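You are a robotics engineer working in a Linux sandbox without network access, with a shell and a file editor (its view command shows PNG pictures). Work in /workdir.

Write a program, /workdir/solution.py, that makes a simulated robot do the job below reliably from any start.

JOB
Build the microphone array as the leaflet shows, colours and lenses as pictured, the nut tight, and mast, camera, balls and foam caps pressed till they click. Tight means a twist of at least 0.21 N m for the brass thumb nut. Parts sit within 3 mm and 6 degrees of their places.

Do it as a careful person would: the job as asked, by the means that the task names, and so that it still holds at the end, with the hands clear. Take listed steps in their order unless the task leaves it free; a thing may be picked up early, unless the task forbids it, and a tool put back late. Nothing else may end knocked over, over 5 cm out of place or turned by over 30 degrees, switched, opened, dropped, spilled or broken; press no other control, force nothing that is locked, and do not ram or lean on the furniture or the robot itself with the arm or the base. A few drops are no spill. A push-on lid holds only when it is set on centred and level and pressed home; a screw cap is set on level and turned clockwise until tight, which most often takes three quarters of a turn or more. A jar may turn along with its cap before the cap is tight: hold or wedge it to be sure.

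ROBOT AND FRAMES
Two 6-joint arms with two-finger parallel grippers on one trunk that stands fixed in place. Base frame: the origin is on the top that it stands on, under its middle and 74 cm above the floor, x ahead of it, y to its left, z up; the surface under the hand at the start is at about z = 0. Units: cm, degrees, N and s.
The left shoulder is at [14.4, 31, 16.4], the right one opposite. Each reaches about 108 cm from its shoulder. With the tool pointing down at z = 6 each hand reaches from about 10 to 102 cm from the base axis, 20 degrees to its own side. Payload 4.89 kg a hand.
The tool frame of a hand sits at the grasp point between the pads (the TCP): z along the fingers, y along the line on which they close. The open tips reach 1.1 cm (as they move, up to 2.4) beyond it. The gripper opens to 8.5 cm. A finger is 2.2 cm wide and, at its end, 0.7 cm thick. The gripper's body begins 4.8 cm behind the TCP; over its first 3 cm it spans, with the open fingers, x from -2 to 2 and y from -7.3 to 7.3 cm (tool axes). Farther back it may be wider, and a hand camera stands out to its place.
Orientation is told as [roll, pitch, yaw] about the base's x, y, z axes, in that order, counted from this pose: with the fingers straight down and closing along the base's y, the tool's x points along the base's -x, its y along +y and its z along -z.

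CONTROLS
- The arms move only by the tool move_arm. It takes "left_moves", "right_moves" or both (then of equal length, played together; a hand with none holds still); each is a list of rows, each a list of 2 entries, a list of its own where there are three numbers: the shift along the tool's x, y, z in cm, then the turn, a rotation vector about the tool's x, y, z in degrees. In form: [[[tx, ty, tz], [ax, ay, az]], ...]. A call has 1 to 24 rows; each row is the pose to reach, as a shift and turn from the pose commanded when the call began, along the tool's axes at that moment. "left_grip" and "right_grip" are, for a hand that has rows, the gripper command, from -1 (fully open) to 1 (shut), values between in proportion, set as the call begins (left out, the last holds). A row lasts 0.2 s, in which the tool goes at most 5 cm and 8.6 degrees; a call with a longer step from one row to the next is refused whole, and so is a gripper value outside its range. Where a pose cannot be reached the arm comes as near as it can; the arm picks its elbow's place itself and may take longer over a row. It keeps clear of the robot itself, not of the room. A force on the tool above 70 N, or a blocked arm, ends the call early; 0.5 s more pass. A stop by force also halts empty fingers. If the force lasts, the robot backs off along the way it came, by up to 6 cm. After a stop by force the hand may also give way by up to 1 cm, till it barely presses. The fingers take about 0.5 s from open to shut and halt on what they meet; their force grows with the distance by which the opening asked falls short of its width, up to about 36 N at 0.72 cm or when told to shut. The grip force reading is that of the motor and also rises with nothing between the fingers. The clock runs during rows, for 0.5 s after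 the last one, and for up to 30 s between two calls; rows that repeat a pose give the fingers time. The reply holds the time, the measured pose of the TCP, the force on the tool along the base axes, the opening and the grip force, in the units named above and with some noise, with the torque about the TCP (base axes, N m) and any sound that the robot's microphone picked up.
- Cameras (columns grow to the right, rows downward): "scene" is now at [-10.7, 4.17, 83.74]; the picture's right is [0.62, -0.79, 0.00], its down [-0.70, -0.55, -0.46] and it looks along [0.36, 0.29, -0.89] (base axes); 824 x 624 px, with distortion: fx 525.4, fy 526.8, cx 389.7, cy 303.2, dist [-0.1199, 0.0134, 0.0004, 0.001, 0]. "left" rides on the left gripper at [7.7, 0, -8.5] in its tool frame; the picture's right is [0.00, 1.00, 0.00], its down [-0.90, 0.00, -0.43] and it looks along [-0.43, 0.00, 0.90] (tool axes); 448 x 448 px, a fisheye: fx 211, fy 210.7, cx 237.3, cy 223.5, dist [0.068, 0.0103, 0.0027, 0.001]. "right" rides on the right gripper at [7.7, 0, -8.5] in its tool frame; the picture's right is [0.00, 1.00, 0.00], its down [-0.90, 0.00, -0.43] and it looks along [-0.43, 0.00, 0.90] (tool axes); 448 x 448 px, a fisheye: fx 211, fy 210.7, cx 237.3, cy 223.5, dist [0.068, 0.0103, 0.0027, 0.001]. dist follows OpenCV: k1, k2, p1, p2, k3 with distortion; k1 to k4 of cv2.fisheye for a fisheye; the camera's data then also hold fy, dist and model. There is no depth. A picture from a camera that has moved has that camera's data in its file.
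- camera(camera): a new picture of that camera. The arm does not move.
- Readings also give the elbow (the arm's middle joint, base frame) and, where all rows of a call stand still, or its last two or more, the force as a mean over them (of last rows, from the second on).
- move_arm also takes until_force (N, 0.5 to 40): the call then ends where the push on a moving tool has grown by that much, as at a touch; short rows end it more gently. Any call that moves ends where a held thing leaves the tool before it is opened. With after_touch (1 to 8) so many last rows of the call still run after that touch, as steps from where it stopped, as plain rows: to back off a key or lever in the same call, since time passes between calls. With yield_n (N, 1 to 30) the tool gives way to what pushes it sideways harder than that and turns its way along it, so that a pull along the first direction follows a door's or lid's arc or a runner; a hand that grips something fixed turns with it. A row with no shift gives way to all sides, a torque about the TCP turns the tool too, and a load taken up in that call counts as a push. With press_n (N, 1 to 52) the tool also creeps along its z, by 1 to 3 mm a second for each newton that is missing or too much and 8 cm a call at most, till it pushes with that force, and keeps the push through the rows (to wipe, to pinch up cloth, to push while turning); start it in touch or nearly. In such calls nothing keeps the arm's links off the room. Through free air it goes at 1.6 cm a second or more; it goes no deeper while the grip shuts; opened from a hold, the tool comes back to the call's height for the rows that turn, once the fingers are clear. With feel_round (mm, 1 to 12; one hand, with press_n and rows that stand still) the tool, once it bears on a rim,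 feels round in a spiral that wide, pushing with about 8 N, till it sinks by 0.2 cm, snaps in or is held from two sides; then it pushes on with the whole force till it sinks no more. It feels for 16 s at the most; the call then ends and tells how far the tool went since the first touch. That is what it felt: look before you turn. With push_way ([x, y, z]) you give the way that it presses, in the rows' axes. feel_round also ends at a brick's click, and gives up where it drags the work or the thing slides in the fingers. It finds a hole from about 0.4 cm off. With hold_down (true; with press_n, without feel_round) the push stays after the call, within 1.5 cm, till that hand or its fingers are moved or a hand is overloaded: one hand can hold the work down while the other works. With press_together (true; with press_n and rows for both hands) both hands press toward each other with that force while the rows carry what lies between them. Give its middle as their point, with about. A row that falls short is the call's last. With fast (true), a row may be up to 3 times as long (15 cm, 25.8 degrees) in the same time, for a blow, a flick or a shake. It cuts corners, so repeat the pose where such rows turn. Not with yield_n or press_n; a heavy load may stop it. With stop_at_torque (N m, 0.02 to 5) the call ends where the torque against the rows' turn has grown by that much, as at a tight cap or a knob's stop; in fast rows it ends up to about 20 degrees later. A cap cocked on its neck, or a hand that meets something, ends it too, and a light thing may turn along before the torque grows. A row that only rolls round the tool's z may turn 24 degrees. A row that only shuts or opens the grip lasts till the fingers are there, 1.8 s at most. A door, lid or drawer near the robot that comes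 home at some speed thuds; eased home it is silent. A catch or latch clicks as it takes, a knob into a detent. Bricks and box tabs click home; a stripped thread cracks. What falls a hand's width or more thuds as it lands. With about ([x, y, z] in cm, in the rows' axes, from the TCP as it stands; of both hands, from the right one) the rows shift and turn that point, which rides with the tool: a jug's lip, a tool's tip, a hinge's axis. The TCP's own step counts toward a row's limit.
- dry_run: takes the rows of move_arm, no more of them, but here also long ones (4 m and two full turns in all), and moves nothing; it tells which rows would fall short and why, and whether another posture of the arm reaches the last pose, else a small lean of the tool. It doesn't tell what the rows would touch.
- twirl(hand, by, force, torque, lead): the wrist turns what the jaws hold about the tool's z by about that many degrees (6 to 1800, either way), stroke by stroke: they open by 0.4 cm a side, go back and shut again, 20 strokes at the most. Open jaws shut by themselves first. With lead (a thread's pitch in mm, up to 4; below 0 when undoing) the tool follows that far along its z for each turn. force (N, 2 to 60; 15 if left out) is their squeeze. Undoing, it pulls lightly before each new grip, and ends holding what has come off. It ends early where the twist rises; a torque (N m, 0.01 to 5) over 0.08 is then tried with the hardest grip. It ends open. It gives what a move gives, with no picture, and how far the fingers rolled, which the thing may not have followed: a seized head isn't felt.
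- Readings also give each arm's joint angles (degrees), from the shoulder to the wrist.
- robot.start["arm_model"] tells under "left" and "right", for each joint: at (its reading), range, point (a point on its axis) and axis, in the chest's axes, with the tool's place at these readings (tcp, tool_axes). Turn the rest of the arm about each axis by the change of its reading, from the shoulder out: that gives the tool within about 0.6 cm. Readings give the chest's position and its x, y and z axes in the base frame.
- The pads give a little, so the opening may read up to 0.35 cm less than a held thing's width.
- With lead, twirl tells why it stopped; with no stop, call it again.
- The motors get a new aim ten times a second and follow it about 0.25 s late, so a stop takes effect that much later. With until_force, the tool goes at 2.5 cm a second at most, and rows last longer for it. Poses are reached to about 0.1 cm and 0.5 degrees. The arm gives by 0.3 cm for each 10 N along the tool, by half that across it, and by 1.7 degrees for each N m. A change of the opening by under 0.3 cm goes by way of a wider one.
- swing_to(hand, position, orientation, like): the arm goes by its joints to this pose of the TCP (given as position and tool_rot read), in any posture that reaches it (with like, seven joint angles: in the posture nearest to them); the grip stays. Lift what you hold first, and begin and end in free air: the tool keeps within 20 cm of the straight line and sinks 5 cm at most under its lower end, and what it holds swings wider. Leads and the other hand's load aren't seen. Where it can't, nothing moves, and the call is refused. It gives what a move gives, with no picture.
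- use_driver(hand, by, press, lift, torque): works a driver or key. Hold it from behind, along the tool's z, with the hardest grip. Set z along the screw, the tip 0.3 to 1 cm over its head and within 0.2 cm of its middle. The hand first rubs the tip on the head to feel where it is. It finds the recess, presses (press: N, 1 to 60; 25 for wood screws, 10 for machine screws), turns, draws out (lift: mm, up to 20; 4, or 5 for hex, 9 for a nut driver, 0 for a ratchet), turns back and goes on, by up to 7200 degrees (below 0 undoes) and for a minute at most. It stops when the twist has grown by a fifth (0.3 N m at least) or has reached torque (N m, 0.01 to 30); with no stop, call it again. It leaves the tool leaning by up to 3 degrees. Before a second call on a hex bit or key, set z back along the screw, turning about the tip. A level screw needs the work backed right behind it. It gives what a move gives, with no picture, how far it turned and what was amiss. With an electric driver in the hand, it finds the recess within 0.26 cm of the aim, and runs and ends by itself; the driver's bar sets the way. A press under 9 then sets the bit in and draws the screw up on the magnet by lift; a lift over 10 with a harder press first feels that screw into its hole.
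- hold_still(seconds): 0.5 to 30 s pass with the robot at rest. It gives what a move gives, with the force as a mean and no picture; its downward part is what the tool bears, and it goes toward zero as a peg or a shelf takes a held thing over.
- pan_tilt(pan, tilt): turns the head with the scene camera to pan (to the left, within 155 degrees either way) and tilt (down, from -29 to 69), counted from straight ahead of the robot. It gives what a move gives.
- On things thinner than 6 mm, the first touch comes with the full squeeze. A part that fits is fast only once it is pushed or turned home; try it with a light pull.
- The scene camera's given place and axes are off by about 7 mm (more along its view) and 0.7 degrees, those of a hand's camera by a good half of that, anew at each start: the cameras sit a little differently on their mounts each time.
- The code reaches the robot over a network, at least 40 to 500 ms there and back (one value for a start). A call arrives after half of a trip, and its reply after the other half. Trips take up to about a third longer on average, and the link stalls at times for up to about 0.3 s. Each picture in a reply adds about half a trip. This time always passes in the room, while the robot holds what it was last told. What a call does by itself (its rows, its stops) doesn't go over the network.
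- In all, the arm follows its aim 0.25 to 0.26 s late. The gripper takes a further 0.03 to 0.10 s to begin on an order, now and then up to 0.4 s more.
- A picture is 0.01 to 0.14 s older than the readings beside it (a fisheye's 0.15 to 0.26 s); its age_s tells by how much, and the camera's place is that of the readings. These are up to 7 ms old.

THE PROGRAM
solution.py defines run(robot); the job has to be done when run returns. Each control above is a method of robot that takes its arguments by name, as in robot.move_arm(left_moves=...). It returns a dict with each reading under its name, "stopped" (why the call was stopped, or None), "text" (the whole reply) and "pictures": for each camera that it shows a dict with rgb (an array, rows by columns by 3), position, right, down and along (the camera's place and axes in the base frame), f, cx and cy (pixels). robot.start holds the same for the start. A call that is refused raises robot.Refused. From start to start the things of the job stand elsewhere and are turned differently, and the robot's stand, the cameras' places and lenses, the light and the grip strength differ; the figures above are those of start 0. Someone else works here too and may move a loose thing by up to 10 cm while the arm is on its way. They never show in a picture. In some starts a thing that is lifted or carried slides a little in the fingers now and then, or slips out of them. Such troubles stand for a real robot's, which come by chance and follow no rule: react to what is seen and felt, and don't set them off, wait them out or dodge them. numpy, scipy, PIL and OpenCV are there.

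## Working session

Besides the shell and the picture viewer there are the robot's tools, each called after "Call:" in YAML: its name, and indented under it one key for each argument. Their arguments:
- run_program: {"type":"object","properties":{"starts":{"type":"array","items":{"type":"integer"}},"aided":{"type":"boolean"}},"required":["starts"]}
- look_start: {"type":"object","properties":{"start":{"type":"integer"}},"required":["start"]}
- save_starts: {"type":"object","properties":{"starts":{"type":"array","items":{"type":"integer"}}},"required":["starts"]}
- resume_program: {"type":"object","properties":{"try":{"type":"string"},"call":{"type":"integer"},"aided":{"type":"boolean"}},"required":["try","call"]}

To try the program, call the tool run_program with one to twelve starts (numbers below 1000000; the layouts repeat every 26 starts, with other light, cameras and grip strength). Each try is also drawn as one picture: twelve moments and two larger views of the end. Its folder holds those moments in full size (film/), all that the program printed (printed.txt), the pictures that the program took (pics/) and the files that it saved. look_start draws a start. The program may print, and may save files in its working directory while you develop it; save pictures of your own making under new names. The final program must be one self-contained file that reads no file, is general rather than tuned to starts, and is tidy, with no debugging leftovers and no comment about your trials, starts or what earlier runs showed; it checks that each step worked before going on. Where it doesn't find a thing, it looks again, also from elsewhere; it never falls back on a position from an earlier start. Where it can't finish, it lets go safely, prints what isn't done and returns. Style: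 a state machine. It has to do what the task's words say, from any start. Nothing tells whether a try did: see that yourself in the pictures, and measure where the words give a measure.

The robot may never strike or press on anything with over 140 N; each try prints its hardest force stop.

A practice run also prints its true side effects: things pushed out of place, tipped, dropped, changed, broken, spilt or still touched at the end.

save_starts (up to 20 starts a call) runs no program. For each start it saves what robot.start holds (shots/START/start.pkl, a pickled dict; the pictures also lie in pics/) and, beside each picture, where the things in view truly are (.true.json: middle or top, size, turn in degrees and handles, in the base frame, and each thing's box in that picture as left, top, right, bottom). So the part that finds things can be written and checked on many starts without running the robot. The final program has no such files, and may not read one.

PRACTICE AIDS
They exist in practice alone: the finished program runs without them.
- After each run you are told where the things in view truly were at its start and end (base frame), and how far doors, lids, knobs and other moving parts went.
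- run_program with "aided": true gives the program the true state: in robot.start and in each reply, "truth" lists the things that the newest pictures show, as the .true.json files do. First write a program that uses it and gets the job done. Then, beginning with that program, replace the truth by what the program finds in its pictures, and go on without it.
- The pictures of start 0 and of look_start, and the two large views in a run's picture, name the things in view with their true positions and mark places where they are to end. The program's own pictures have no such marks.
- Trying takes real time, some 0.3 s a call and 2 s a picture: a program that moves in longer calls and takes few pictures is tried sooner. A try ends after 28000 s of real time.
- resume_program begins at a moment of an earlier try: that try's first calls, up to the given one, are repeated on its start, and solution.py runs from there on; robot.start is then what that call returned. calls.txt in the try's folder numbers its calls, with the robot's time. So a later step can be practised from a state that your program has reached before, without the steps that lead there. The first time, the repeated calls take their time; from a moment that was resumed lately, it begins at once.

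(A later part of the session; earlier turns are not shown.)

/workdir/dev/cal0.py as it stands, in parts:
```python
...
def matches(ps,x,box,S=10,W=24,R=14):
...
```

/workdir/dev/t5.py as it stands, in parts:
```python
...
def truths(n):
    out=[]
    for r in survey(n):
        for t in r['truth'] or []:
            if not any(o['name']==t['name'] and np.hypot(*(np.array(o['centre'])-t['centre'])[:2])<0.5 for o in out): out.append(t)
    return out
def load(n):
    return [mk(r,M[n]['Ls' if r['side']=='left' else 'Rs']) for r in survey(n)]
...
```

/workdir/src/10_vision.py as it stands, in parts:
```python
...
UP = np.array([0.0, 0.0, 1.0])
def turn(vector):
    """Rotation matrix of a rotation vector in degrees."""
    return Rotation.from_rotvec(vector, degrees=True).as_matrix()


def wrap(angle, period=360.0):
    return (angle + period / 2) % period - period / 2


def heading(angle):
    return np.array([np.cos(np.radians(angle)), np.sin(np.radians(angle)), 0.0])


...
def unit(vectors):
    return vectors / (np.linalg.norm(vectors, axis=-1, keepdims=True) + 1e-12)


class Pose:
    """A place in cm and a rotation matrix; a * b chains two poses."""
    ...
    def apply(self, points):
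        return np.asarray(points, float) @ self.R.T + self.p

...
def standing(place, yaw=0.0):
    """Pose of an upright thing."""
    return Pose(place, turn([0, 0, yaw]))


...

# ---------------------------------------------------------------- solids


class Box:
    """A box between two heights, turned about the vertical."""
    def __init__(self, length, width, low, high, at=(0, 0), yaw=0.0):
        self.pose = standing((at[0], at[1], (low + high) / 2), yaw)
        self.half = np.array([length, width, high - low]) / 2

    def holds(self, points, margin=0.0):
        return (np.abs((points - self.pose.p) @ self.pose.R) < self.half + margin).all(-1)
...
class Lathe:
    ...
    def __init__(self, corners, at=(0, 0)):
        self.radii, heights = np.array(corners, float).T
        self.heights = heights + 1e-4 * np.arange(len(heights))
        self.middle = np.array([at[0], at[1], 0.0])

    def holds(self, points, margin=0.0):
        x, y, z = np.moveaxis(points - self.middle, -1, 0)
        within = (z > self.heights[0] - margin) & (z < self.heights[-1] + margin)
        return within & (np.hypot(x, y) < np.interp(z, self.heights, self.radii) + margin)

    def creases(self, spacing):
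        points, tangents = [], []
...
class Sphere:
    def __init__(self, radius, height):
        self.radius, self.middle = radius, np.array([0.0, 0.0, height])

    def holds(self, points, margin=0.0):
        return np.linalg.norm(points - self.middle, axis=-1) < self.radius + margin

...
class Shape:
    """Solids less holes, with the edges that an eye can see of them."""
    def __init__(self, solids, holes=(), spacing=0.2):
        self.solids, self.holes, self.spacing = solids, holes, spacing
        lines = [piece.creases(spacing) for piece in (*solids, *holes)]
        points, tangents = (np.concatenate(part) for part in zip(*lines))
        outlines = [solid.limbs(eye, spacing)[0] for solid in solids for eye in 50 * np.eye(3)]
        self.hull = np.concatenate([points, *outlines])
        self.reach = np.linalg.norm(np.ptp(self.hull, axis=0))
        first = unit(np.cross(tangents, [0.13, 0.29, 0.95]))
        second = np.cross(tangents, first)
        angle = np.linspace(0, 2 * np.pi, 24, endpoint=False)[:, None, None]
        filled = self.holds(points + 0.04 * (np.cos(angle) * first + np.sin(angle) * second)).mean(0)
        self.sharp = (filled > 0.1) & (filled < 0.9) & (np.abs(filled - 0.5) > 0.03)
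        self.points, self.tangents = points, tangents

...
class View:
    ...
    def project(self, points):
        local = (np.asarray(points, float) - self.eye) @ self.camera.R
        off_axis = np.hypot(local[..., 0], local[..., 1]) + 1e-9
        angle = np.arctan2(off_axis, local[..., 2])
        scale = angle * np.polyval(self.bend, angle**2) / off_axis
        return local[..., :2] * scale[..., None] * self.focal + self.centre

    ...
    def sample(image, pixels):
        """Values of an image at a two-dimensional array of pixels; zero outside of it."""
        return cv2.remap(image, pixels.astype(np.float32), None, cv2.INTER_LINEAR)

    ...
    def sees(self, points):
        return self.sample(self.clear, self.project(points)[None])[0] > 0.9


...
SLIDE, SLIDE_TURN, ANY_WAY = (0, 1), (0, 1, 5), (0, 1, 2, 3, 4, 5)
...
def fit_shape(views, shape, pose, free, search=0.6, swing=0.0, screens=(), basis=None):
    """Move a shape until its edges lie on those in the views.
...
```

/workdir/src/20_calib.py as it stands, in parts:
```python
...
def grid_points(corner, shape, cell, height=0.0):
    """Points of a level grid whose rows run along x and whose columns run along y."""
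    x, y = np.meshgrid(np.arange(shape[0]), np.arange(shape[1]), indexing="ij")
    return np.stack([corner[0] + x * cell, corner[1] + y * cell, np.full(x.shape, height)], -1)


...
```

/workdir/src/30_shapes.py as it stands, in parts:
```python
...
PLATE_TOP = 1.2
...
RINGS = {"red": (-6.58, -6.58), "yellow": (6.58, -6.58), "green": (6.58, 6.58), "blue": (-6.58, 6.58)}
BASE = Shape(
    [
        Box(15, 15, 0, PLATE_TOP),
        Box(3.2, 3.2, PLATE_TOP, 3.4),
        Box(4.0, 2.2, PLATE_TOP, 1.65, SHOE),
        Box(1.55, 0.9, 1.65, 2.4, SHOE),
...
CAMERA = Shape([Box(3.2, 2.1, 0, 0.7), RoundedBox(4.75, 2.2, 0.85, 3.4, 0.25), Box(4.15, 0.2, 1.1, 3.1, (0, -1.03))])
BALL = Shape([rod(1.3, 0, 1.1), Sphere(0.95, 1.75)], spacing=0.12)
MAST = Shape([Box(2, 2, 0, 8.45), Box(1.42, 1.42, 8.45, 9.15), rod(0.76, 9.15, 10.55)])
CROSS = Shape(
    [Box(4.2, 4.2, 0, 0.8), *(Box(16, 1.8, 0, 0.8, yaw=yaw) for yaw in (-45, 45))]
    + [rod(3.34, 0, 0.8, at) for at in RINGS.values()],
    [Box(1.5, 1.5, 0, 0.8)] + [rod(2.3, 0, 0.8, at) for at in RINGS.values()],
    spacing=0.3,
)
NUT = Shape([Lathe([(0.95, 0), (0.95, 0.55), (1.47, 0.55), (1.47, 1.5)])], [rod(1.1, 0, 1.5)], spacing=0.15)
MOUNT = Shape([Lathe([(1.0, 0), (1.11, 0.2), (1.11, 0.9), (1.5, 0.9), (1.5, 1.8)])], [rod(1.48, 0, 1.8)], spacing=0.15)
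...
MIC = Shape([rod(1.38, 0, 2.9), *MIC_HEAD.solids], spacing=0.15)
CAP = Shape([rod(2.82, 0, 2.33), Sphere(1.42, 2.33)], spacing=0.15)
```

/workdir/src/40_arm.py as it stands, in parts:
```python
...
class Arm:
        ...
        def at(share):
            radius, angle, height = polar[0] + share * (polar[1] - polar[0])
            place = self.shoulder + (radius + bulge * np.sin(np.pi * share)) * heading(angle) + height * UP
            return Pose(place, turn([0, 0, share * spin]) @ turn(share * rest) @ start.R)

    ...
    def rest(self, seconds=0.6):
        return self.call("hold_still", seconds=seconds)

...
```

```bash
cd /workdir && python3 - <<'EOF'
s=open('src/10_vision.py').read()
s=s.replace('''# ---------------------------------------------------------------- solids


class Box:''','''def circle(radius, height, count=8, at=(0, 0)):
    return np.array([radius * heading(angle) + [*at, height] for angle in np.arange(count) * 360 / count])


def lattice(xs, ys, zs):
    return np.array(list(itertools.product(xs, ys, zs)), float)


def around(corners, step):
    """Points at most a step apart along a closed polygon."""
    sides = zip(corners, np.roll(corners, -1, axis=0))
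    return np.concatenate([np.linspace(a, b, 1 + int(np.linalg.norm(b - a) / step), endpoint=False) for a, b in sides])


# ---------------------------------------------------------------- solids


@dataclasses.dataclass
class Block:
    """Room that something takes up: a box, widened by a radius across its z axis."""

    pose: Pose
    half: tuple
    radius: float = 0.0

    def placed(self, pose):
        return Block(pose * self.pose, self.half, self.radius)


class Box:''')
s=s.replace('''        self.half = np.array([length, width, high - low]) / 2
''','''        self.half = np.array([length, width, high - low]) / 2
        self.blocks = [Block(self.pose, self.half)]
''')
s=s.replace('''        self.middle = np.array([at[0], at[1], 0.0])

    def holds''','''        self.middle = np.array([at[0], at[1], 0.0])
        self.blocks = [
            Block(Pose([*at, (low + high) / 2]), (0, 0, (high - low) / 2), max(first, second))
            for (first, low), (second, high) in zip(corners, corners[1:])
            if high > low
        ]

    def holds''')
s=s.replace('''np.array([0.0, 0.0, height])

    def holds''','''np.array([0.0, 0.0, height])
        self.blocks = [Block(Pose(self.middle), (0, 0, radius), radius)]

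    def holds''')
s=s.replace('''        self.solids, self.holes, self.spacing = solids, holes, spacing
''','''        self.solids, self.holes, self.spacing = solids, holes, spacing
        self.blocks = [block for solid in solids for block in solid.blocks]
''')
s=s.replace('''        self.reach = np.linalg.norm(np.ptp(self.hull, axis=0))
''','''        self.reach = np.linalg.norm(np.ptp(self.hull, axis=0))
        self.middle = (self.hull.min(0) + self.hull.max(0)) / 2
''')
open('src/10_vision.py','w').write(s)
EOF
cat > src/32_kinds.py <<'EOF'
LEAFLET = Shape([Box(0.1, 42, 0, 30)], spacing=1.0)


@dataclasses.dataclass(eq=False)
class Kind:
    """A sort of thing: how it looks and how it is gripped.

    marks pairs a tone with points of the thing that show it. period is the turn after which it
    looks the same, 0 if it is round. The fingers close on the point at the height pinch on its
    axis, and their tips go depth beyond that point.
    """

    name: str
    shape: Shape
    marks: list
    count: int = 1
    period: float = 0.0
    pinch: float = 0.0
    depth: float = 0.0
    width: float = 0.0
    foot: float = 0.0

    @property
    def tone(self):
        return self.marks[0][0]

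    def resting(self, tilt=(0, 0, 0)):
        """The pose in which it stands or lies with its middle over the origin."""
        if not any(tilt):
            return Pose([0, 0, self.foot])
        axes = turn(tilt)
        return Pose([*(-axes @ self.shape.middle)[:2], -(self.shape.hull @ axes.T)[:, 2].min()], axes)


def microphone(colour):
    marks = [(colour, circle(0.9, 3.6)), (colour, circle(0.9, 3.2)), ("grey", circle(0.3, 6.1, 4))]
    return Kind(f"{colour} microphone", MIC, marks, pinch=3.7, depth=0.5, width=2.2, foot=RACK_FLOOR)


RACK_FLOOR, RACK_TOP = 0.6, 3.5
PLATE_RIM = around(lattice((-6.8, 6.8), (-6.8, 6.8), (PLATE_TOP,))[[0, 1, 3, 2]], 2.5)
KIT = {
    kind.name: kind
    for kind in (
        Kind("base", BASE, [("dark", PLATE_RIM), ("pale", lattice((-1.4, 1.4), (-6.1, -5), (1.65,)))], 1, 360),
        Kind(
            "cross",
            CROSS,
            [("pale", np.concatenate([circle(1.4, 0.8, 4, at) for at in ((0, 0), *RINGS.values())]))]
            + [(colour, np.outer((0.45, 0.55, 0.65), [*at, 0]) + 0.8 * UP) for colour, at in RINGS.items()],
            period=360,
            pinch=0.55,
            depth=0.4,
            width=4.66,
        ),
        Kind("camera", CAMERA, [("grey", lattice((-1.9, -0.7, 0.7, 1.9), (-0.6, 0.6), (3.0,)))], 1, 180, 2.1, 1.0, 4.78),
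        Kind("mast", MAST, [("grey", circle(0.65, 8.6))], 1, 90, 7.0, 1.5, 2.03),
        Kind("nut", NUT, [("yellow", circle(1.05, 1.3))], 1, 0, 1.05, 0.55, 2.92),
        Kind("ball", BALL, [("pale", circle(0.45, 1.8, 6))], 3, 0, 1.75, 0.75, 1.8),
        Kind("mount", MOUNT, [("dark", circle(1.1, 1.6))], 4, 0, 1.35, 0.3, 2.95),
        Kind("cap", CAP, [("black", np.r_[circle(0.95, 1.2), circle(0.95, 2.5)])], 4, 0, 1.6, 0.8, 2.9),
        *(microphone(colour) for colour in RINGS),
    )
}
PAPER_RIM = np.r_[lattice((0,), np.linspace(-20, 20, 11), (0.8,)), lattice((0,), (-20.2, 20.2), (3, 6, 9, 12))]
SHEET = Kind("leaflet", LEAFLET, [("grey", PAPER_RIM)], period=360)
SHEET_LEAN = Pose(axes=turn([0, 28, 0]))


EOF
cat > src/35_scene.py <<'EOF'
# ---------------------------------------------------------------- finding things


class Chart:
    """What several views show on level planes, in a grid over the table below their cameras."""

    def __init__(self, views, cell=0.3):
        self.views, self.cell = views, cell
        eyes = np.array([view.eye for view in views])
        self.spans = np.stack([eyes[:, :2] - 1.2 * eyes[:, 2:], eyes[:, :2] + 1.2 * eyes[:, 2:]], 1)
        self.corner = self.spans.min((0, 1))
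        self.size = tuple(np.ceil(np.ptp(self.spans, axis=(0, 1)) / cell).astype(int) + 1)
        self.layers = {}

    def layer(self, tone, height):
        """The share of views that see a tone at each point of a plane; steep and near views count most."""
        key = tone, round(height / 0.4) * 0.4
        if key not in self.layers:
            total, weights = np.zeros(self.size, np.float32), np.full(self.size, 1e-6, np.float32)
            for view, span in zip(self.views, self.spans):
                low, high = ((span - self.corner) / self.cell).astype(int)
                points = grid_points(self.corner + low * self.cell, high - low, self.cell, key[1])
                pixels, window = view.project(points), np.s_[low[0] : high[0], low[1] : high[1]]
                weight = view.sample(view.clear, pixels) * unit(view.eye - points)[..., 2] ** 6 / view.eye[2] ** 2
                total[window] += weight * view.sample(getattr(view.tones, tone), pixels)
                weights[window] += weight
            self.layers[key] = total / weights
        return self.layers[key]

    def peaks(self, terms, yaws, least, apart):
        """Upright poses, best first, at which the weighted tones at the terms' points add up to the least score."""
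        pad = 2 + int(max(np.hypot(*points[:, :2].T).max() for _, _, points in terms) / self.cell)
        padded = functools.cache(lambda tone, height: np.pad(self.layer(tone, height), pad))
        best, turned = np.full(self.size, -np.inf, np.float32), np.zeros(self.size)
        for yaw in yaws:
            score = np.zeros(self.size, np.float32)
            for weight, tone, points in terms:
                steps = np.rint(standing((0, 0, 0), yaw).apply(points)[:, :2] / self.cell).astype(int) + pad
                for (row, col), height in zip(steps, points[:, 2].round(1)):
                    shifted = padded(tone, height)[row : row + self.size[0], col : col + self.size[1]]
                    score += np.float32(weight / len(points)) * shifted
            score = cv2.GaussianBlur(score, (0, 0), 0.8)
            turned[score > best] = yaw
            best = np.maximum(best, score)
        tops = np.argwhere((best > least) & (best == ndimage.maximum_filter(best, int(2 * apart / self.cell))))
        found = [(best[r, c], standing([*(self.corner + self.cell * np.array([r, c])), 0], turned[r, c])) for r, c in tops]
        return sorted(found, key=lambda peak: -peak[0])


@dataclasses.dataclass(eq=False)
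class Part:
    kind: Kind
    pose: Pose
    fitted: bool = False

    @property
    def middle(self):
        return self.pose.apply(self.kind.shape.middle)

    @property
    def blocks(self):
        return [block.placed(self.pose) for block in self.kind.shape.blocks]


def tone_share(views, tone, points):
    """How much the points show a tone in the views that see most of them, or None if no view does."""
    shares = []
    for view in views:
        seen = view.sees(points)
        if seen.mean() > 0.6:
            shares.append(view.sample(getattr(view.tones, tone), view.project(points[seen])[None]).mean())
    return float(np.mean(shares)) if shares else None


def best_views(views, point, count=4):
    """The nearest views that show a point."""
    return sorted((view for view in views if view.sees(point[None])[0]), key=lambda v: np.linalg.norm(v.eye - point))[:count]


def sightings(chart, kind, rest):
    """Parts of a kind that the chart shows in a resting pose, each with a measure of how well it matches."""
    hull = rest.apply(kind.shape.hull)
    marks = [(tone, rest.apply(points)) for tone, points in kind.marks]
    grown = (hull[:, None, :2] + circle(0.65, 0, 12)[:, :2]).reshape(-1, 2)
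    outline = around(cv2.convexHull(grown.astype(np.float32))[:, 0], 0.1)
    outline = outline[np.linspace(0, len(outline), 20, endpoint=False).astype(int)]
    terms = [(1 / len(marks), tone, points) for tone, points in marks]
    terms.append((-1, kind.tone, np.c_[outline, np.full(len(outline), marks[0][1][:, 2].mean() - 0.3)]))
    period = kind.period if rest.tilt < 1 else 360
    step = min(15, 70 / kind.shape.reach)
    found = []
    for score, place in chart.peaks(terms, np.arange(0, period or 1, step), 0.4, 1.2)[: 3 * kind.count + 5]:
        pose = place * rest
        views = best_views(chart.views, pose.apply(marks[0][1].mean(0)) * 0 + place.apply(marks[0][1][0]))
        if views:
            swing = (45 if period == 90 else step) if period else 0
            fit = fit_shape(views, kind.shape, pose, SLIDE_TURN if period else SLIDE, 0.5, swing)
            found.append((score, fit.support, Part(kind, fit.pose)))
    return found


def find_leaflet(chart):
    """The pose of the middle of the leaflet's lower edge, or None."""
    front = lattice((-1.2,), np.linspace(-20, 20, 11), (0,))
    beside = SHEET_LEAN.apply(lattice((0,), (-22.5, 22.5), (0, 3, 6)))
    terms = [(1, "grey", SHEET_LEAN.apply(PAPER_RIM)), (0.5, "wood", front), (0.5, "wood", beside)]
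    return chart.peaks(terms, np.arange(-60, 61, 3), 1.4, 10)


EOF
cat > dev/t9.py <<'EOF'
from dev.t5 import *
import multiprocessing as mp
NM={'array base':'base','white cross':'cross','square mast':'mast','brass thumb nut':'nut','stereo camera':'camera','marker ball':'ball','rubber mount':'mount','round foam cap':'cap',**{c+' pencil microphone':c+' microphone' for c in RINGS}}
def job(n):
    V=load(n); T=truths(n); t=time.time(); out=[]
    ch=Chart(V[1:7]+V[15:22]+[V[11]])
    for k in KIT.values():
        for sc,su,p in sightings(ch,k,k.resting()):
            m=min(T,key=lambda t:np.hypot(*(t['centre'][:2]-p.pose.p[:2]))); d=p.pose.p[:2]-m['centre'][:2]
            out.append((n,k.name,float(sc),su,p.pose.p[:2],NM[m['name']] if np.hypot(*d)<1.0 else None,d,wrap(p.pose.yaw-m['yaw'],k.period or 360) if k.period else 0))
    t1=time.time()
    lf=find_leaflet(Chart(V[0:3]+V[17:],0.5))
    print(n,'%.1fs %.1fs'%(t1-t,time.time()-t1),[('%.2f'%s,p.p[:2],p.yaw.round()) for s,p in lf[:3]],flush=True)
    return out
if __name__=='__main__':
    cv2.setNumThreads(1)
    res=sum(mp.Pool(2).map(job,range(26)),[]); pickle.dump(res,open('/tmp/res.pkl','wb'))
    for k in KIT:
        tp=[r for r in res if r[1]==k and r[5]==k]; fp=[r for r in res if r[1]==k and r[5]!=k]
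        print(k,len(tp),'score',np.percentile([r[2] for r in tp],[0,5,50]),'sup',np.percentile([r[3] for r in tp],[0,5,50]),'err',np.abs([r[6] for r in tp]).max(0),'yaw %.1f'%max(abs(r[7]) for r in tp))
        print('    FP',len(fp),[(r[0],'%.2f %.2f'%r[2:4],r[4].round(),r[5]) for r in sorted(fp,key=lambda r:-r[2]*r[3])[:4]])
EOF
OMP_NUM_THREADS=1 python3 -m dev.t9 2>&1 | sed 's/array//g; s/np.float64//g'
```

```text
0 7.9s 0.2s [('1.91', ([37.69, 42.37]), (-0.0))]
4 10.1s 0.3s [('1.89', ([38.7 , 38.81]), (-3.0)), ('1.43', ([33.7 , 23.81]), (57.0))]
1 7.6s 0.2s [('1.90', ([45.91, 30.55]), (9.0))]
5 7.8s 0.3s [('1.91', ([40.11, 41.14]), (3.0))]
2 7.6s 0.3s [('1.91', ([44.31, 40.9 ]), (-6.0)), ('1.48', ([39.31, 26.4 ]), (60.0))]
6 7.3s 0.3s [('1.89', ([38.08, 28.44]), (-0.0))]
3 8.0s 0.3s [('1.90', ([41.24, 41.31]), (-0.0))]
7 7.6s 0.3s [('1.92', ([40.62, 40.24]), (6.0))]
8 6.9s 0.2s [('1.90', ([42.33, 50.98]), (-0.0)), ('1.41', ([52.33, 79.98]), (-48.0))]
12 7.1s 0.3s [('1.91', ([41.81, 33.11]), (9.0))]
9 7.5s 0.3s [('1.94', ([43.69, 33.99]), (3.0))]
13 6.9s 0.3s [('1.92', ([43.51, 40.36]), (-0.0))]
10 7.1s 0.3s [('1.87', ([44.04, 51.82]), (-6.0))]
14 7.9s 0.3s [('1.90', ([40.55, 40.39]), (-0.0))]
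11 7.2s 0.2s [('1.87', ([46.52, 44.6 ]), (-18.0))]
15 7.8s 0.3s [('1.91', ([46.2 , 30.68]), (-15.0))]
16 7.2s 0.3s [('1.93', ([46.65, 40.01]), (18.0))]
20 6.9s 0.3s [('1.89', ([46.17, 49.57]), (18.0))]
17 7.2s 0.3s [('1.90', ([45.  , 51.73]), (-12.0))]
21 6.8s 0.3s [('1.92', ([47.4 , 33.09]), (9.0)), ('1.44', ([34.9 , 25.59]), (48.0))]
18 7.2s 0.3s [('1.92', ([41.73, 46.95]), (-0.0))]
22 7.8s 0.3s [('1.88', ([47.19, 45.49]), (-12.0))]
19 6.7s 0.3s [('1.90', ([46.69, 40.6 ]), (-0.0)), ('1.40', ([36.19, 55.1 ]), (-60.0))]
23 7.1s 0.3s [('1.89', ([48.46, 42.14]), (-9.0))]
24 6.9s 0.3s [('1.87', ([46.96, 49.16]), (-9.0)), ('1.41', ([32.96, 56.66]), (-48.0))]
25 7.4s 0.3s [('1.88', ([43.38, 44.57]), (-12.0))]
base 26 score [0.84 0.88 0.93] sup [0.66 0.67 0.77] err [0.26 0.15] yaw 1.3
    FP 182 [(8, '0.60 0.33', ([81., 19.]), None), (9, '0.60 0.33', ([ 56., -41.]), None), (1, '0.63 0.30', ([ 81., -21.]), None), (13, '0.59 0.30', ([ 55., -41.]), None)]
cross 26 score [0.74 0.75 0.79] sup [0.71 0.77 0.85] err [0.24 0.15] yaw 1.1
    FP 0 []
camera 26 score [0.84 0.86 0.91] sup [0.57 0.57 0.67] err [0.34 0.44] yaw 5.4
    FP 180 [(3, '0.80 0.63', ([ 26., -34.]), None), (25, '0.82 0.60', ([  8., 105.]), None), (13, '0.81 0.54', ([ 26., -34.]), None), (8, '0.62 0.66', ([72., 10.]), None)]
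mast 26 score [0.9  0.9  0.93] sup [0.62 0.67 0.8 ] err [0.1  0.17] yaw 3.8
    FP 173 [(8, '0.73 0.57', ([ 46., -48.]), None), (13, '0.62 0.67', ([ 26., -28.]), None), (24, '0.73 0.55', ([ 46., -48.]), None), (6, '0.63 0.64', ([ 25., -28.]), None)]
nut 26 score [0.74 0.84 0.91] sup [0.73 0.73 0.84] err [0.17 0.18] yaw 0.0
    FP 77 [(9, '0.79 0.44', ([31., 56.]), None), (23, '0.76 0.45', ([24., 54.]), None), (8, '0.75 0.46', ([26., 56.]), None), (10, '0.76 0.44', ([33., 57.]), None)]
ball 9 score [0.83 0.84 0.88] sup [0.69 0.7  0.74] err [0.25 0.28] yaw 0.0
    FP 350 [(25, '0.90 0.93', ([10.,  9.]), None), (10, '0.88 0.86', ([15., 10.]), None), (9, '0.90 0.81', ([24.,  7.]), None), (8, '0.88 0.82', ([22., -3.]), None)]
mount 104 score [0.66 0.69 0.73] sup [0.65 0.72 0.89] err [0.33 0.34] yaw 0.0
    FP 329 [(10, '0.65 0.61', ([20., 20.]), 'cap'), (10, '0.67 0.54', ([28.,  4.]), 'cap'), (10, '0.60 0.60', ([24., 26.]), 'cap'), (23, '0.62 0.57', ([17., 25.]), 'cap')]
cap 99 score [0.68 0.75 0.84] sup [0.64 0.73 0.89] err [0.26 0.32] yaw 0.0
    FP 162 [(17, '0.87 0.92', ([31.,  6.]), None), (21, '0.83 0.90', ([ 9., 12.]), None), (24, '0.83 0.89', ([10.,  7.]), None), (4, '0.81 0.86', ([ 8., 15.]), None)]
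red microphone 26 score [0.59 0.6  0.65] sup [0.59 0.61 0.7 ] err [0.32 0.35] yaw 0.0
    FP 49 [(16, '0.65 0.44', ([54., 51.]), None), (8, '0.65 0.41', ([53., 60.]), None), (7, '0.53 0.49', ([49., 51.]), None), (10, '0.65 0.38', ([56., 61.]), None)]
yellow microphone 26 score [0.61 0.61 0.64] sup [0.53 0.62 0.68] err [0.25 0.46] yaw 0.0
    FP 2 [(23, '0.40 0.50', ([ 50., -51.]), None), (25, '0.44 0.39', ([ 50., -46.]), None)]
green microphone 26 score [0.6  0.61 0.64] sup [0.56 0.58 0.64] err [0.37 0.33] yaw 0.0
    FP 53 [(23, '0.76 0.42', ([62., 41.]), None), (8, '0.69 0.43', ([53., 53.]), None), (18, '0.54 0.41', ([54., 48.]), None), (20, '0.47 0.46', ([55., 37.]), None)]
blue microphone 26 score [0.56 0.58 0.61] sup [0.58 0.6  0.68] err [0.23 0.32] yaw 0.0
    FP 77 [(11, '0.46 0.50', ([47., 32.]), None), (13, '0.45 0.51', ([ 50., -45.]), None), (23, '0.44 0.51', ([50., 30.]), None), (22, '0.47 0.48', ([49., 33.]), None)]
```

```bash
cd /workdir && for r in 010 011 014; do grep -E "^   h |snap|hold|eased" runs/${r}_start0/printed.txt | sed -E 's/\[[0-9]+\]  t [0-9.]+ \[[^]]*\] \[[^]]*\]//; s/ M \[[^]]*\]//' | awk '{ if ($1!="h" || $2<0.5) print }' | cut -c1-130; done | head -120; grep -h twirl runs/013_start0/printed.txt | cut -c1-420 | tail -3
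```

```text
hold [ 0.07 -0.03  3.25] 0.9236641221374046 view 1
hold2 [ 0.05  0.01 -0.02  0.13 -0.67  0.  ] 0.7218045112781954 view 2
   h 0.44 [ 0.05 -0.05]  F [0.3, 1.0, 0.1] w 4.78 35.3 []
   h 0.37 [ 0.02 -0.08]  F [1.4, 1.5, 1.0] w 4.78 36.2 []
   h 0.36 [ 0.02 -0.08]  F [1.4, 2.6, 0.3] w 4.78 35.6 []
   h 0.18 [ 0.05 -0.05]  F [-0.1, 0.6, 0.1] w 4.78 35.5 []
   h 0.18 [ 0.04 -0.05]  F [2.0, 1.5, 0.4] w 4.78 35.9 []
   h 0.16 [ 0.04 -0.05]  F [1.7, 1.3, 1.5] w 4.78 35.7 []
   h 0.06 [ 0.07 -0.02]  F [1.2, 2.5, 4.2] w 4.78 35.7 ['heard: snap']
   h 0.06 [ 0.07 -0.02]  F [1.0, 3.7, 7.0] w 4.78 35.5 []
   h 0.06 [ 0.07 -0.02]  F [-1.4, 4.9, 8.6] w 4.78 35.6 []
   h 0.06 [ 0.06 -0.02]  F [-1.3, 4.3, 11.3] w 4.78 36.1 []
   h 0.06 [ 0.06 -0.03]  F [-0.8, 5.9, 13.3] w 4.78 35.6 []
   h 0.06 [ 0.07 -0.03]  F [-1.3, 5.4, 15.3] w 4.78 36.0 []
   h 0.06 [ 0.07 -0.03]  F [-1.6, 7.0, 17.8] w 4.78 36.0 []
   h 0.06 [ 0.07 -0.03]  F [-2.4, 6.5, 17.4] w 4.78 35.9 []
   h 0.06 [ 0.07 -0.03]  F [-2.6, 6.6, 20.0] w 4.78 35.5 []
   h 0.06 [ 0.07 -0.03]  F [-2.6, 7.0, 22.5] w 4.78 35.5 []
   h -0.00 [ 0.1  -0.03]  F [-3.6, 8.3, 24.3] w 4.78 36.2 []
   h -0.05 [ 0.1  -0.03]  F [-4.3, 8.1, 24.1] w 4.78 36.1 []
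   h -0.14 [ 0.1  -0.04]  F [-4.0, 9.5, 25.4] w 4.78 35.3 []
   h -0.29 [ 0.13 -0.03]  F [-4.4, 9.4, 24.6] w 4.78 36.4 []
[6] eased t 180.3 [44.51, -14.03, 4.61] [-0.2, -0.4, 0.3] F [1.3, 2.7, 9.6] w 4.78 35.7 []
hold [-0.02  0.11  3.41] 0.9814814814814815 view 8
hold2 [ 0.    0.16 -0.27  0.33 -0.    0.  ] 0.9818181818181818 view 9
   h 0.48 [0.05 0.05]  F [-0.5, -0.8, -0.3] w 1.81 36.0 []
   h 0.35 [0.03 0.04]  F [-1.2, 0.3, 0.6] w 1.81 35.9 []
   h 0.28 [0.03 0.02]  F [-0.5, -0.5, 0.7] w 1.81 35.9 []
   h 0.18 [0.04 0.06]  F [-0.7, 0.3, 0.2] w 1.81 35.4 []
   h 0.03 [-0.    0.05]  F [-0.6, -0.9, -0.5] w 1.81 35.8 ['heard: snap']
   h 0.03 [-0.01  0.05]  F [-0.6, -0.2, 2.6] w 1.81 35.9 []
   h 0.03 [-0.01  0.05]  F [-1.2, -1.1, 2.0] w 1.81 35.9 []
   h 0.03 [-0.01  0.05]  F [-2.6, -1.6, 4.6] w 1.81 35.3 []
   h 0.03 [-0.01  0.05]  F [-3.0, -0.9, 7.9] w 1.81 35.8 []
   h 0.03 [0.   0.05]  F [-2.8, -2.2, 9.6] w 1.81 36.1 []
   h 0.03 [0.   0.06]  F [-6.0, -4.1, 13.6] w 1.81 36.2 []
   h 0.03 [0.   0.05]  F [-7.4, -4.7, 18.3] w 1.81 35.9 []
   h 0.03 [-0.    0.06]  F [-6.0, -3.8, 19.3] w 1.81 36.2 []
   h 0.03 [0.01 0.06]  F [-6.4, -3.6, 23.0] w 1.81 36.1 []
   h 0.03 [0.01 0.06]  F [-7.6, -4.7, 24.2] w 1.81 35.9 []
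   h 0.02 [0.01 0.06]  F [-7.3, -3.8, 27.9] w 1.84 35.8 []
   h 0.02 [0.01 0.06]  F [-7.7, -4.2, 27.8] w 1.84 35.8 []
   h 0.01 [0.02 0.06]  F [-8.0, -4.0, 29.2] w 1.84 36.5 []
   h 0.01 [0.02 0.06]  F [-9.0, -4.8, 32.5] w 1.84 35.7 []
   h -0.04 [0.02 0.06]  F [-9.2, -5.8, 33.7] w 1.84 35.4 []
   h -0.16 [0.01 0.08]  F [-9.6, -4.9, 33.0] w 1.79 35.6 []
[13] eased t 252.7 [49.89, -8.05, 6.43] [-0.1, -0.1, 90.1] F [-2.8, -1.2, 11.0] w 1.79 35.7 []
hold [0.01 0.09 3.42] 0.9298245614035088 view 15
hold2 [-0.    0.11 -0.15  0.71  0.   -0.  ] 1.0 view 16
   h 0.48 [-0.01  0.01]  F [0.7, 0.4, 1.1] w 1.81 35.4 []
   h 0.38 [0.03 0.07]  F [-2.2, -1.2, -0.2] w 1.81 36.2 []
   h 0.30 [0.04 0.05]  F [-0.3, 0.4, -0.3] w 1.81 35.5 []
   h 0.16 [0.02 0.04]  F [-0.6, -1.0, -0.3] w 1.81 36.2 []
   h 0.11 [ 0.02 -0.  ]  F [-1.1, 0.6, 0.5] w 1.81 35.6 []
   h 0.01 [-0.01  0.03]  F [-1.7, 0.6, -0.2] w 1.81 35.9 ['heard: snap']
   h 0.01 [-0.01  0.03]  F [-5.7, 1.2, 3.4] w 1.81 35.7 []
   h 0.01 [-0.01  0.03]  F [-7.1, 0.2, 6.9] w 1.81 36.2 []
   h 0.01 [-0.01  0.03]  F [-4.9, -3.0, 8.0] w 1.81 35.8 []
   h 0.01 [-0.01  0.03]  F [-5.9, -1.9, 12.0] w 1.81 35.6 []
   h 0.01 [-0.01  0.03]  F [-5.1, -1.0, 12.5] w 1.81 35.7 []
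   h 0.01 [0.   0.03]  F [-5.3, 0.0, 14.6] w 1.81 35.2 []
   h 0.00 [-0.    0.03]  F [-8.2, 1.2, 17.6] w 1.84 35.4 []
   h 0.00 [0.01 0.04]  F [-9.6, 0.9, 21.2] w 1.84 35.8 []
   h 0.00 [0.   0.04]  F [-9.4, 1.0, 23.9] w 1.84 35.3 []
   h 0.00 [0.   0.03]  F [-11.5, 0.2, 26.1] w 1.84 35.9 []
   h -0.01 [0.01 0.03]  F [-9.4, -1.8, 27.7] w 1.84 35.9 []
   h -0.02 [0.02 0.03]  F [-11.7, 0.0, 30.7] w 1.84 35.7 []
   h -0.02 [0.02 0.03]  F [-10.9, -2.2, 33.7] w 1.84 36.5 []
   h -0.09 [0.03 0.01]  F [-10.1, -1.5, 33.7] w 1.84 35.8 []
   h -0.19 [0.03 0.05]  F [-11.9, -1.5, 33.7] w 1.84 35.8 []
[20] eased t 314.2 [49.97, -20.04, 7.82] [-0.1, 0.0, 90.0] F [-5.6, -0.7, 10.6] w 1.84 36.1 []
hold [0.   0.09 3.48] 1.0 view 1
hold2 [-0.02  0.   -0.06  0.09  0.52 -0.  ] 1.0 view 2
   h 0.27 [-0.    0.11]  F [-0.3, 4.2, 1.2] w 1.73 35.8 []
   h 0.21 [-0.03  0.12]  F [1.7, 2.1, 1.3] w 1.73 36.2 []
   h 0.14 [0.02 0.13]  F [-1.0, 2.8, 1.4] w 1.73 35.7 []
   h 0.11 [0.01 0.12]  F [-0.3, 4.2, 1.7] w 1.73 35.9 []
   h 0.01 [-0.01  0.16]  F [0.0, 4.4, 3.6] w 1.73 35.9 ['heard: snap']
   h 0.01 [-0.01  0.16]  F [-1.0, 4.5, 6.1] w 1.73 36.1 []
   h 0.01 [-0.01  0.16]  F [-1.7, 4.1, 10.0] w 1.73 35.9 []
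   h 0.01 [-0.01  0.15]  F [-2.3, 3.9, 11.8] w 1.73 36.0 []
   h 0.01 [-0.01  0.15]  F [-2.5, 3.4, 14.4] w 1.73 35.3 []
[6] eased t 373.1 [55.91, -13.94, 9.49] [-0.1, -0.1, 90.7] F [-1.4, 3.4, 7.0] w 1.73 35.3 []
hold [-0.   -0.04  7.91] 0.8260869565217391 view 8
hold2 [ 0.17 -0.03 -0.39  0.4   2.02  0.  ] 0.8161764705882353 view 9
   h 0.37 [-0.02 -0.01]  F [0.2, 0.8, -0.6] w 2.03 35.9 []
   h 0.24 [-0.02 -0.01]  F [0.6, 0.2, -1.4] w 2.03 35.9 []
   h 0.12 [-0.04 -0.02]  F [-0.6, 0.1, 0.2] w 2.03 35.8 []
   h -0.00 [ 0.01 -0.01]  F [0.8, -0.1, 3.0] w 2.03 36.2 ['heard: snap']
   h -0.00 [ 0.01 -0.01]  F [-0.8, 1.5, 5.2] w 2.03 35.9 []
   h -0.00 [ 0.01 -0.01]  F [-1.7, 2.4, 9.0] w 2.03 35.8 []
   h -0.00 [ 0.01 -0.02]  F [-2.5, 2.3, 11.5] w 2.03 36.4 []
   h -0.00 [ 0.   -0.02]  F [-1.2, 0.8, 15.3] w 2.03 35.9 []
   h -0.01 [ 0.01 -0.03]  F [-3.3, 1.7, 18.2] w 2.03 35.5 []
   h -0.01 [ 0.02 -0.02]  F [-3.1, 1.9, 21.0] w 2.03 36.2 []
   h -0.01 [ 0.03 -0.03]  F [-4.6, 5.2, 22.9] w 2.03 35.6 []
[13] eased t 459.9 [49.93, -14.04, 9.1] [0.0, 0.0, 0.8] F [-2.4, 3.3, 11.6] w 2.03 35.5 []
hold [-0.01  0.    2.34] 0.8357771260997068 view 15
hold2 [ 0.01 -0.    0.04 -0.   -1.12  0.  ] 0.616519174041298 view 16
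   h 0.35 [ 0.06 -0.03]  F [-0.4, -0.2, -0.7] w 4.66 34.9 []
   h 0.23 [ 0.04 -0.04]  F [-0.1, 0.3, -0.2] w 4.66 35.0 []
   h 0.10 [ 0.04 -0.04]  F [-0.3, -1.0, -0.4] w 4.66 34.4 []
   h 0.06 [ 0.03 -0.04]  F [-0.4, 0.0, 1.9] w 4.66 34.4 []
   h 0.06 [ 0.04 -0.04]  F [-0.5, 0.4, 4.4] w 4.66 34.1 []
   h 0.06 [ 0.05 -0.06]  F [-3.8, 5.0, 9.7] w 4.66 34.6 []
   h 0.05 [ 0.04 -0.06]  F [-2.7, 1.8, 11.3] w 4.66 34.5 []
[20] eased t 537.0 [49.95, -14.08, 12.05] [0.1, 0.0, -89.7] F [-1.8, 1.5, 6.3] w 4.66 34.7 []
hold [0.03 0.08 3.44] 0.8461538461538461 view 1
hold2 [-0.    0.39 -0.37  4.03  0.01  0.01] 0.7843137254901961 view 2
   h 0.46 [0.01 0.01]  F [-0.1, -1.0, 0.4] w 2.96 36.2 []
   h 0.37 [-0.01  0.02]  F [0.1, 0.0, -0.3] w 2.96 35.8 []
   h 0.22 [0.02 0.01]  F [-0.8, -0.5, 0.1] w 2.96 35.3 []
   h 0.12 [0.02 0.  ]  F [0.0, 0.3, -0.2] w 2.96 35.9 []
   h 0.10 [0.02 0.02]  F [0.7, -2.8, 2.8] w 2.96 36.0 []
   h 0.09 [0.03 0.01]  F [0.8, -3.2, 7.1] w 2.96 35.8 []
   h 0.08 [0.03 0.01]  F [-0.4, -3.0, 9.2] w 2.96 35.8 []
   h 0.08 [0.04 0.02]  F [0.0, -2.6, 12.6] w 2.96 35.9 []
   h 0.07 [0.04 0.01]  F [-4.2, -1.9, 13.5] w 2.96 36.0 []
   h 0.03 [0.04 0.04]  F [-2.3, -3.4, 16.5] w 2.96 36.3 []
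[6] eased t 881.1 [56.56, -20.64, 13.07] [0.0, -0.2, 90.1] F [-2.1, -0.1, 7.8] w 2.96 35.8 []
[0] twirl t 779.7 [49.94, -14.11, 13.08] [0.3, -0.6, -56.2] F [-0.1, -0.2, 0.7] M [0.0, -0.04, -0.02] w 4.43 0.1 ['fingers rolled: 630.0', 'strokes: 6', 'stopped: the twist at the wrist rose to the torque asked for']
[1] twirl t 792.1 [49.94, -14.1, 13.05] [0.1, -0.6, -57.6] F [0.9, -0.5, 0.0] M [0.0, 0.02, 0.02] w 4.43 0.1 ['fingers rolled: 1.0', 'strokes: 2', 'stopped: the twist at the wrist rose to the torque asked for']
```

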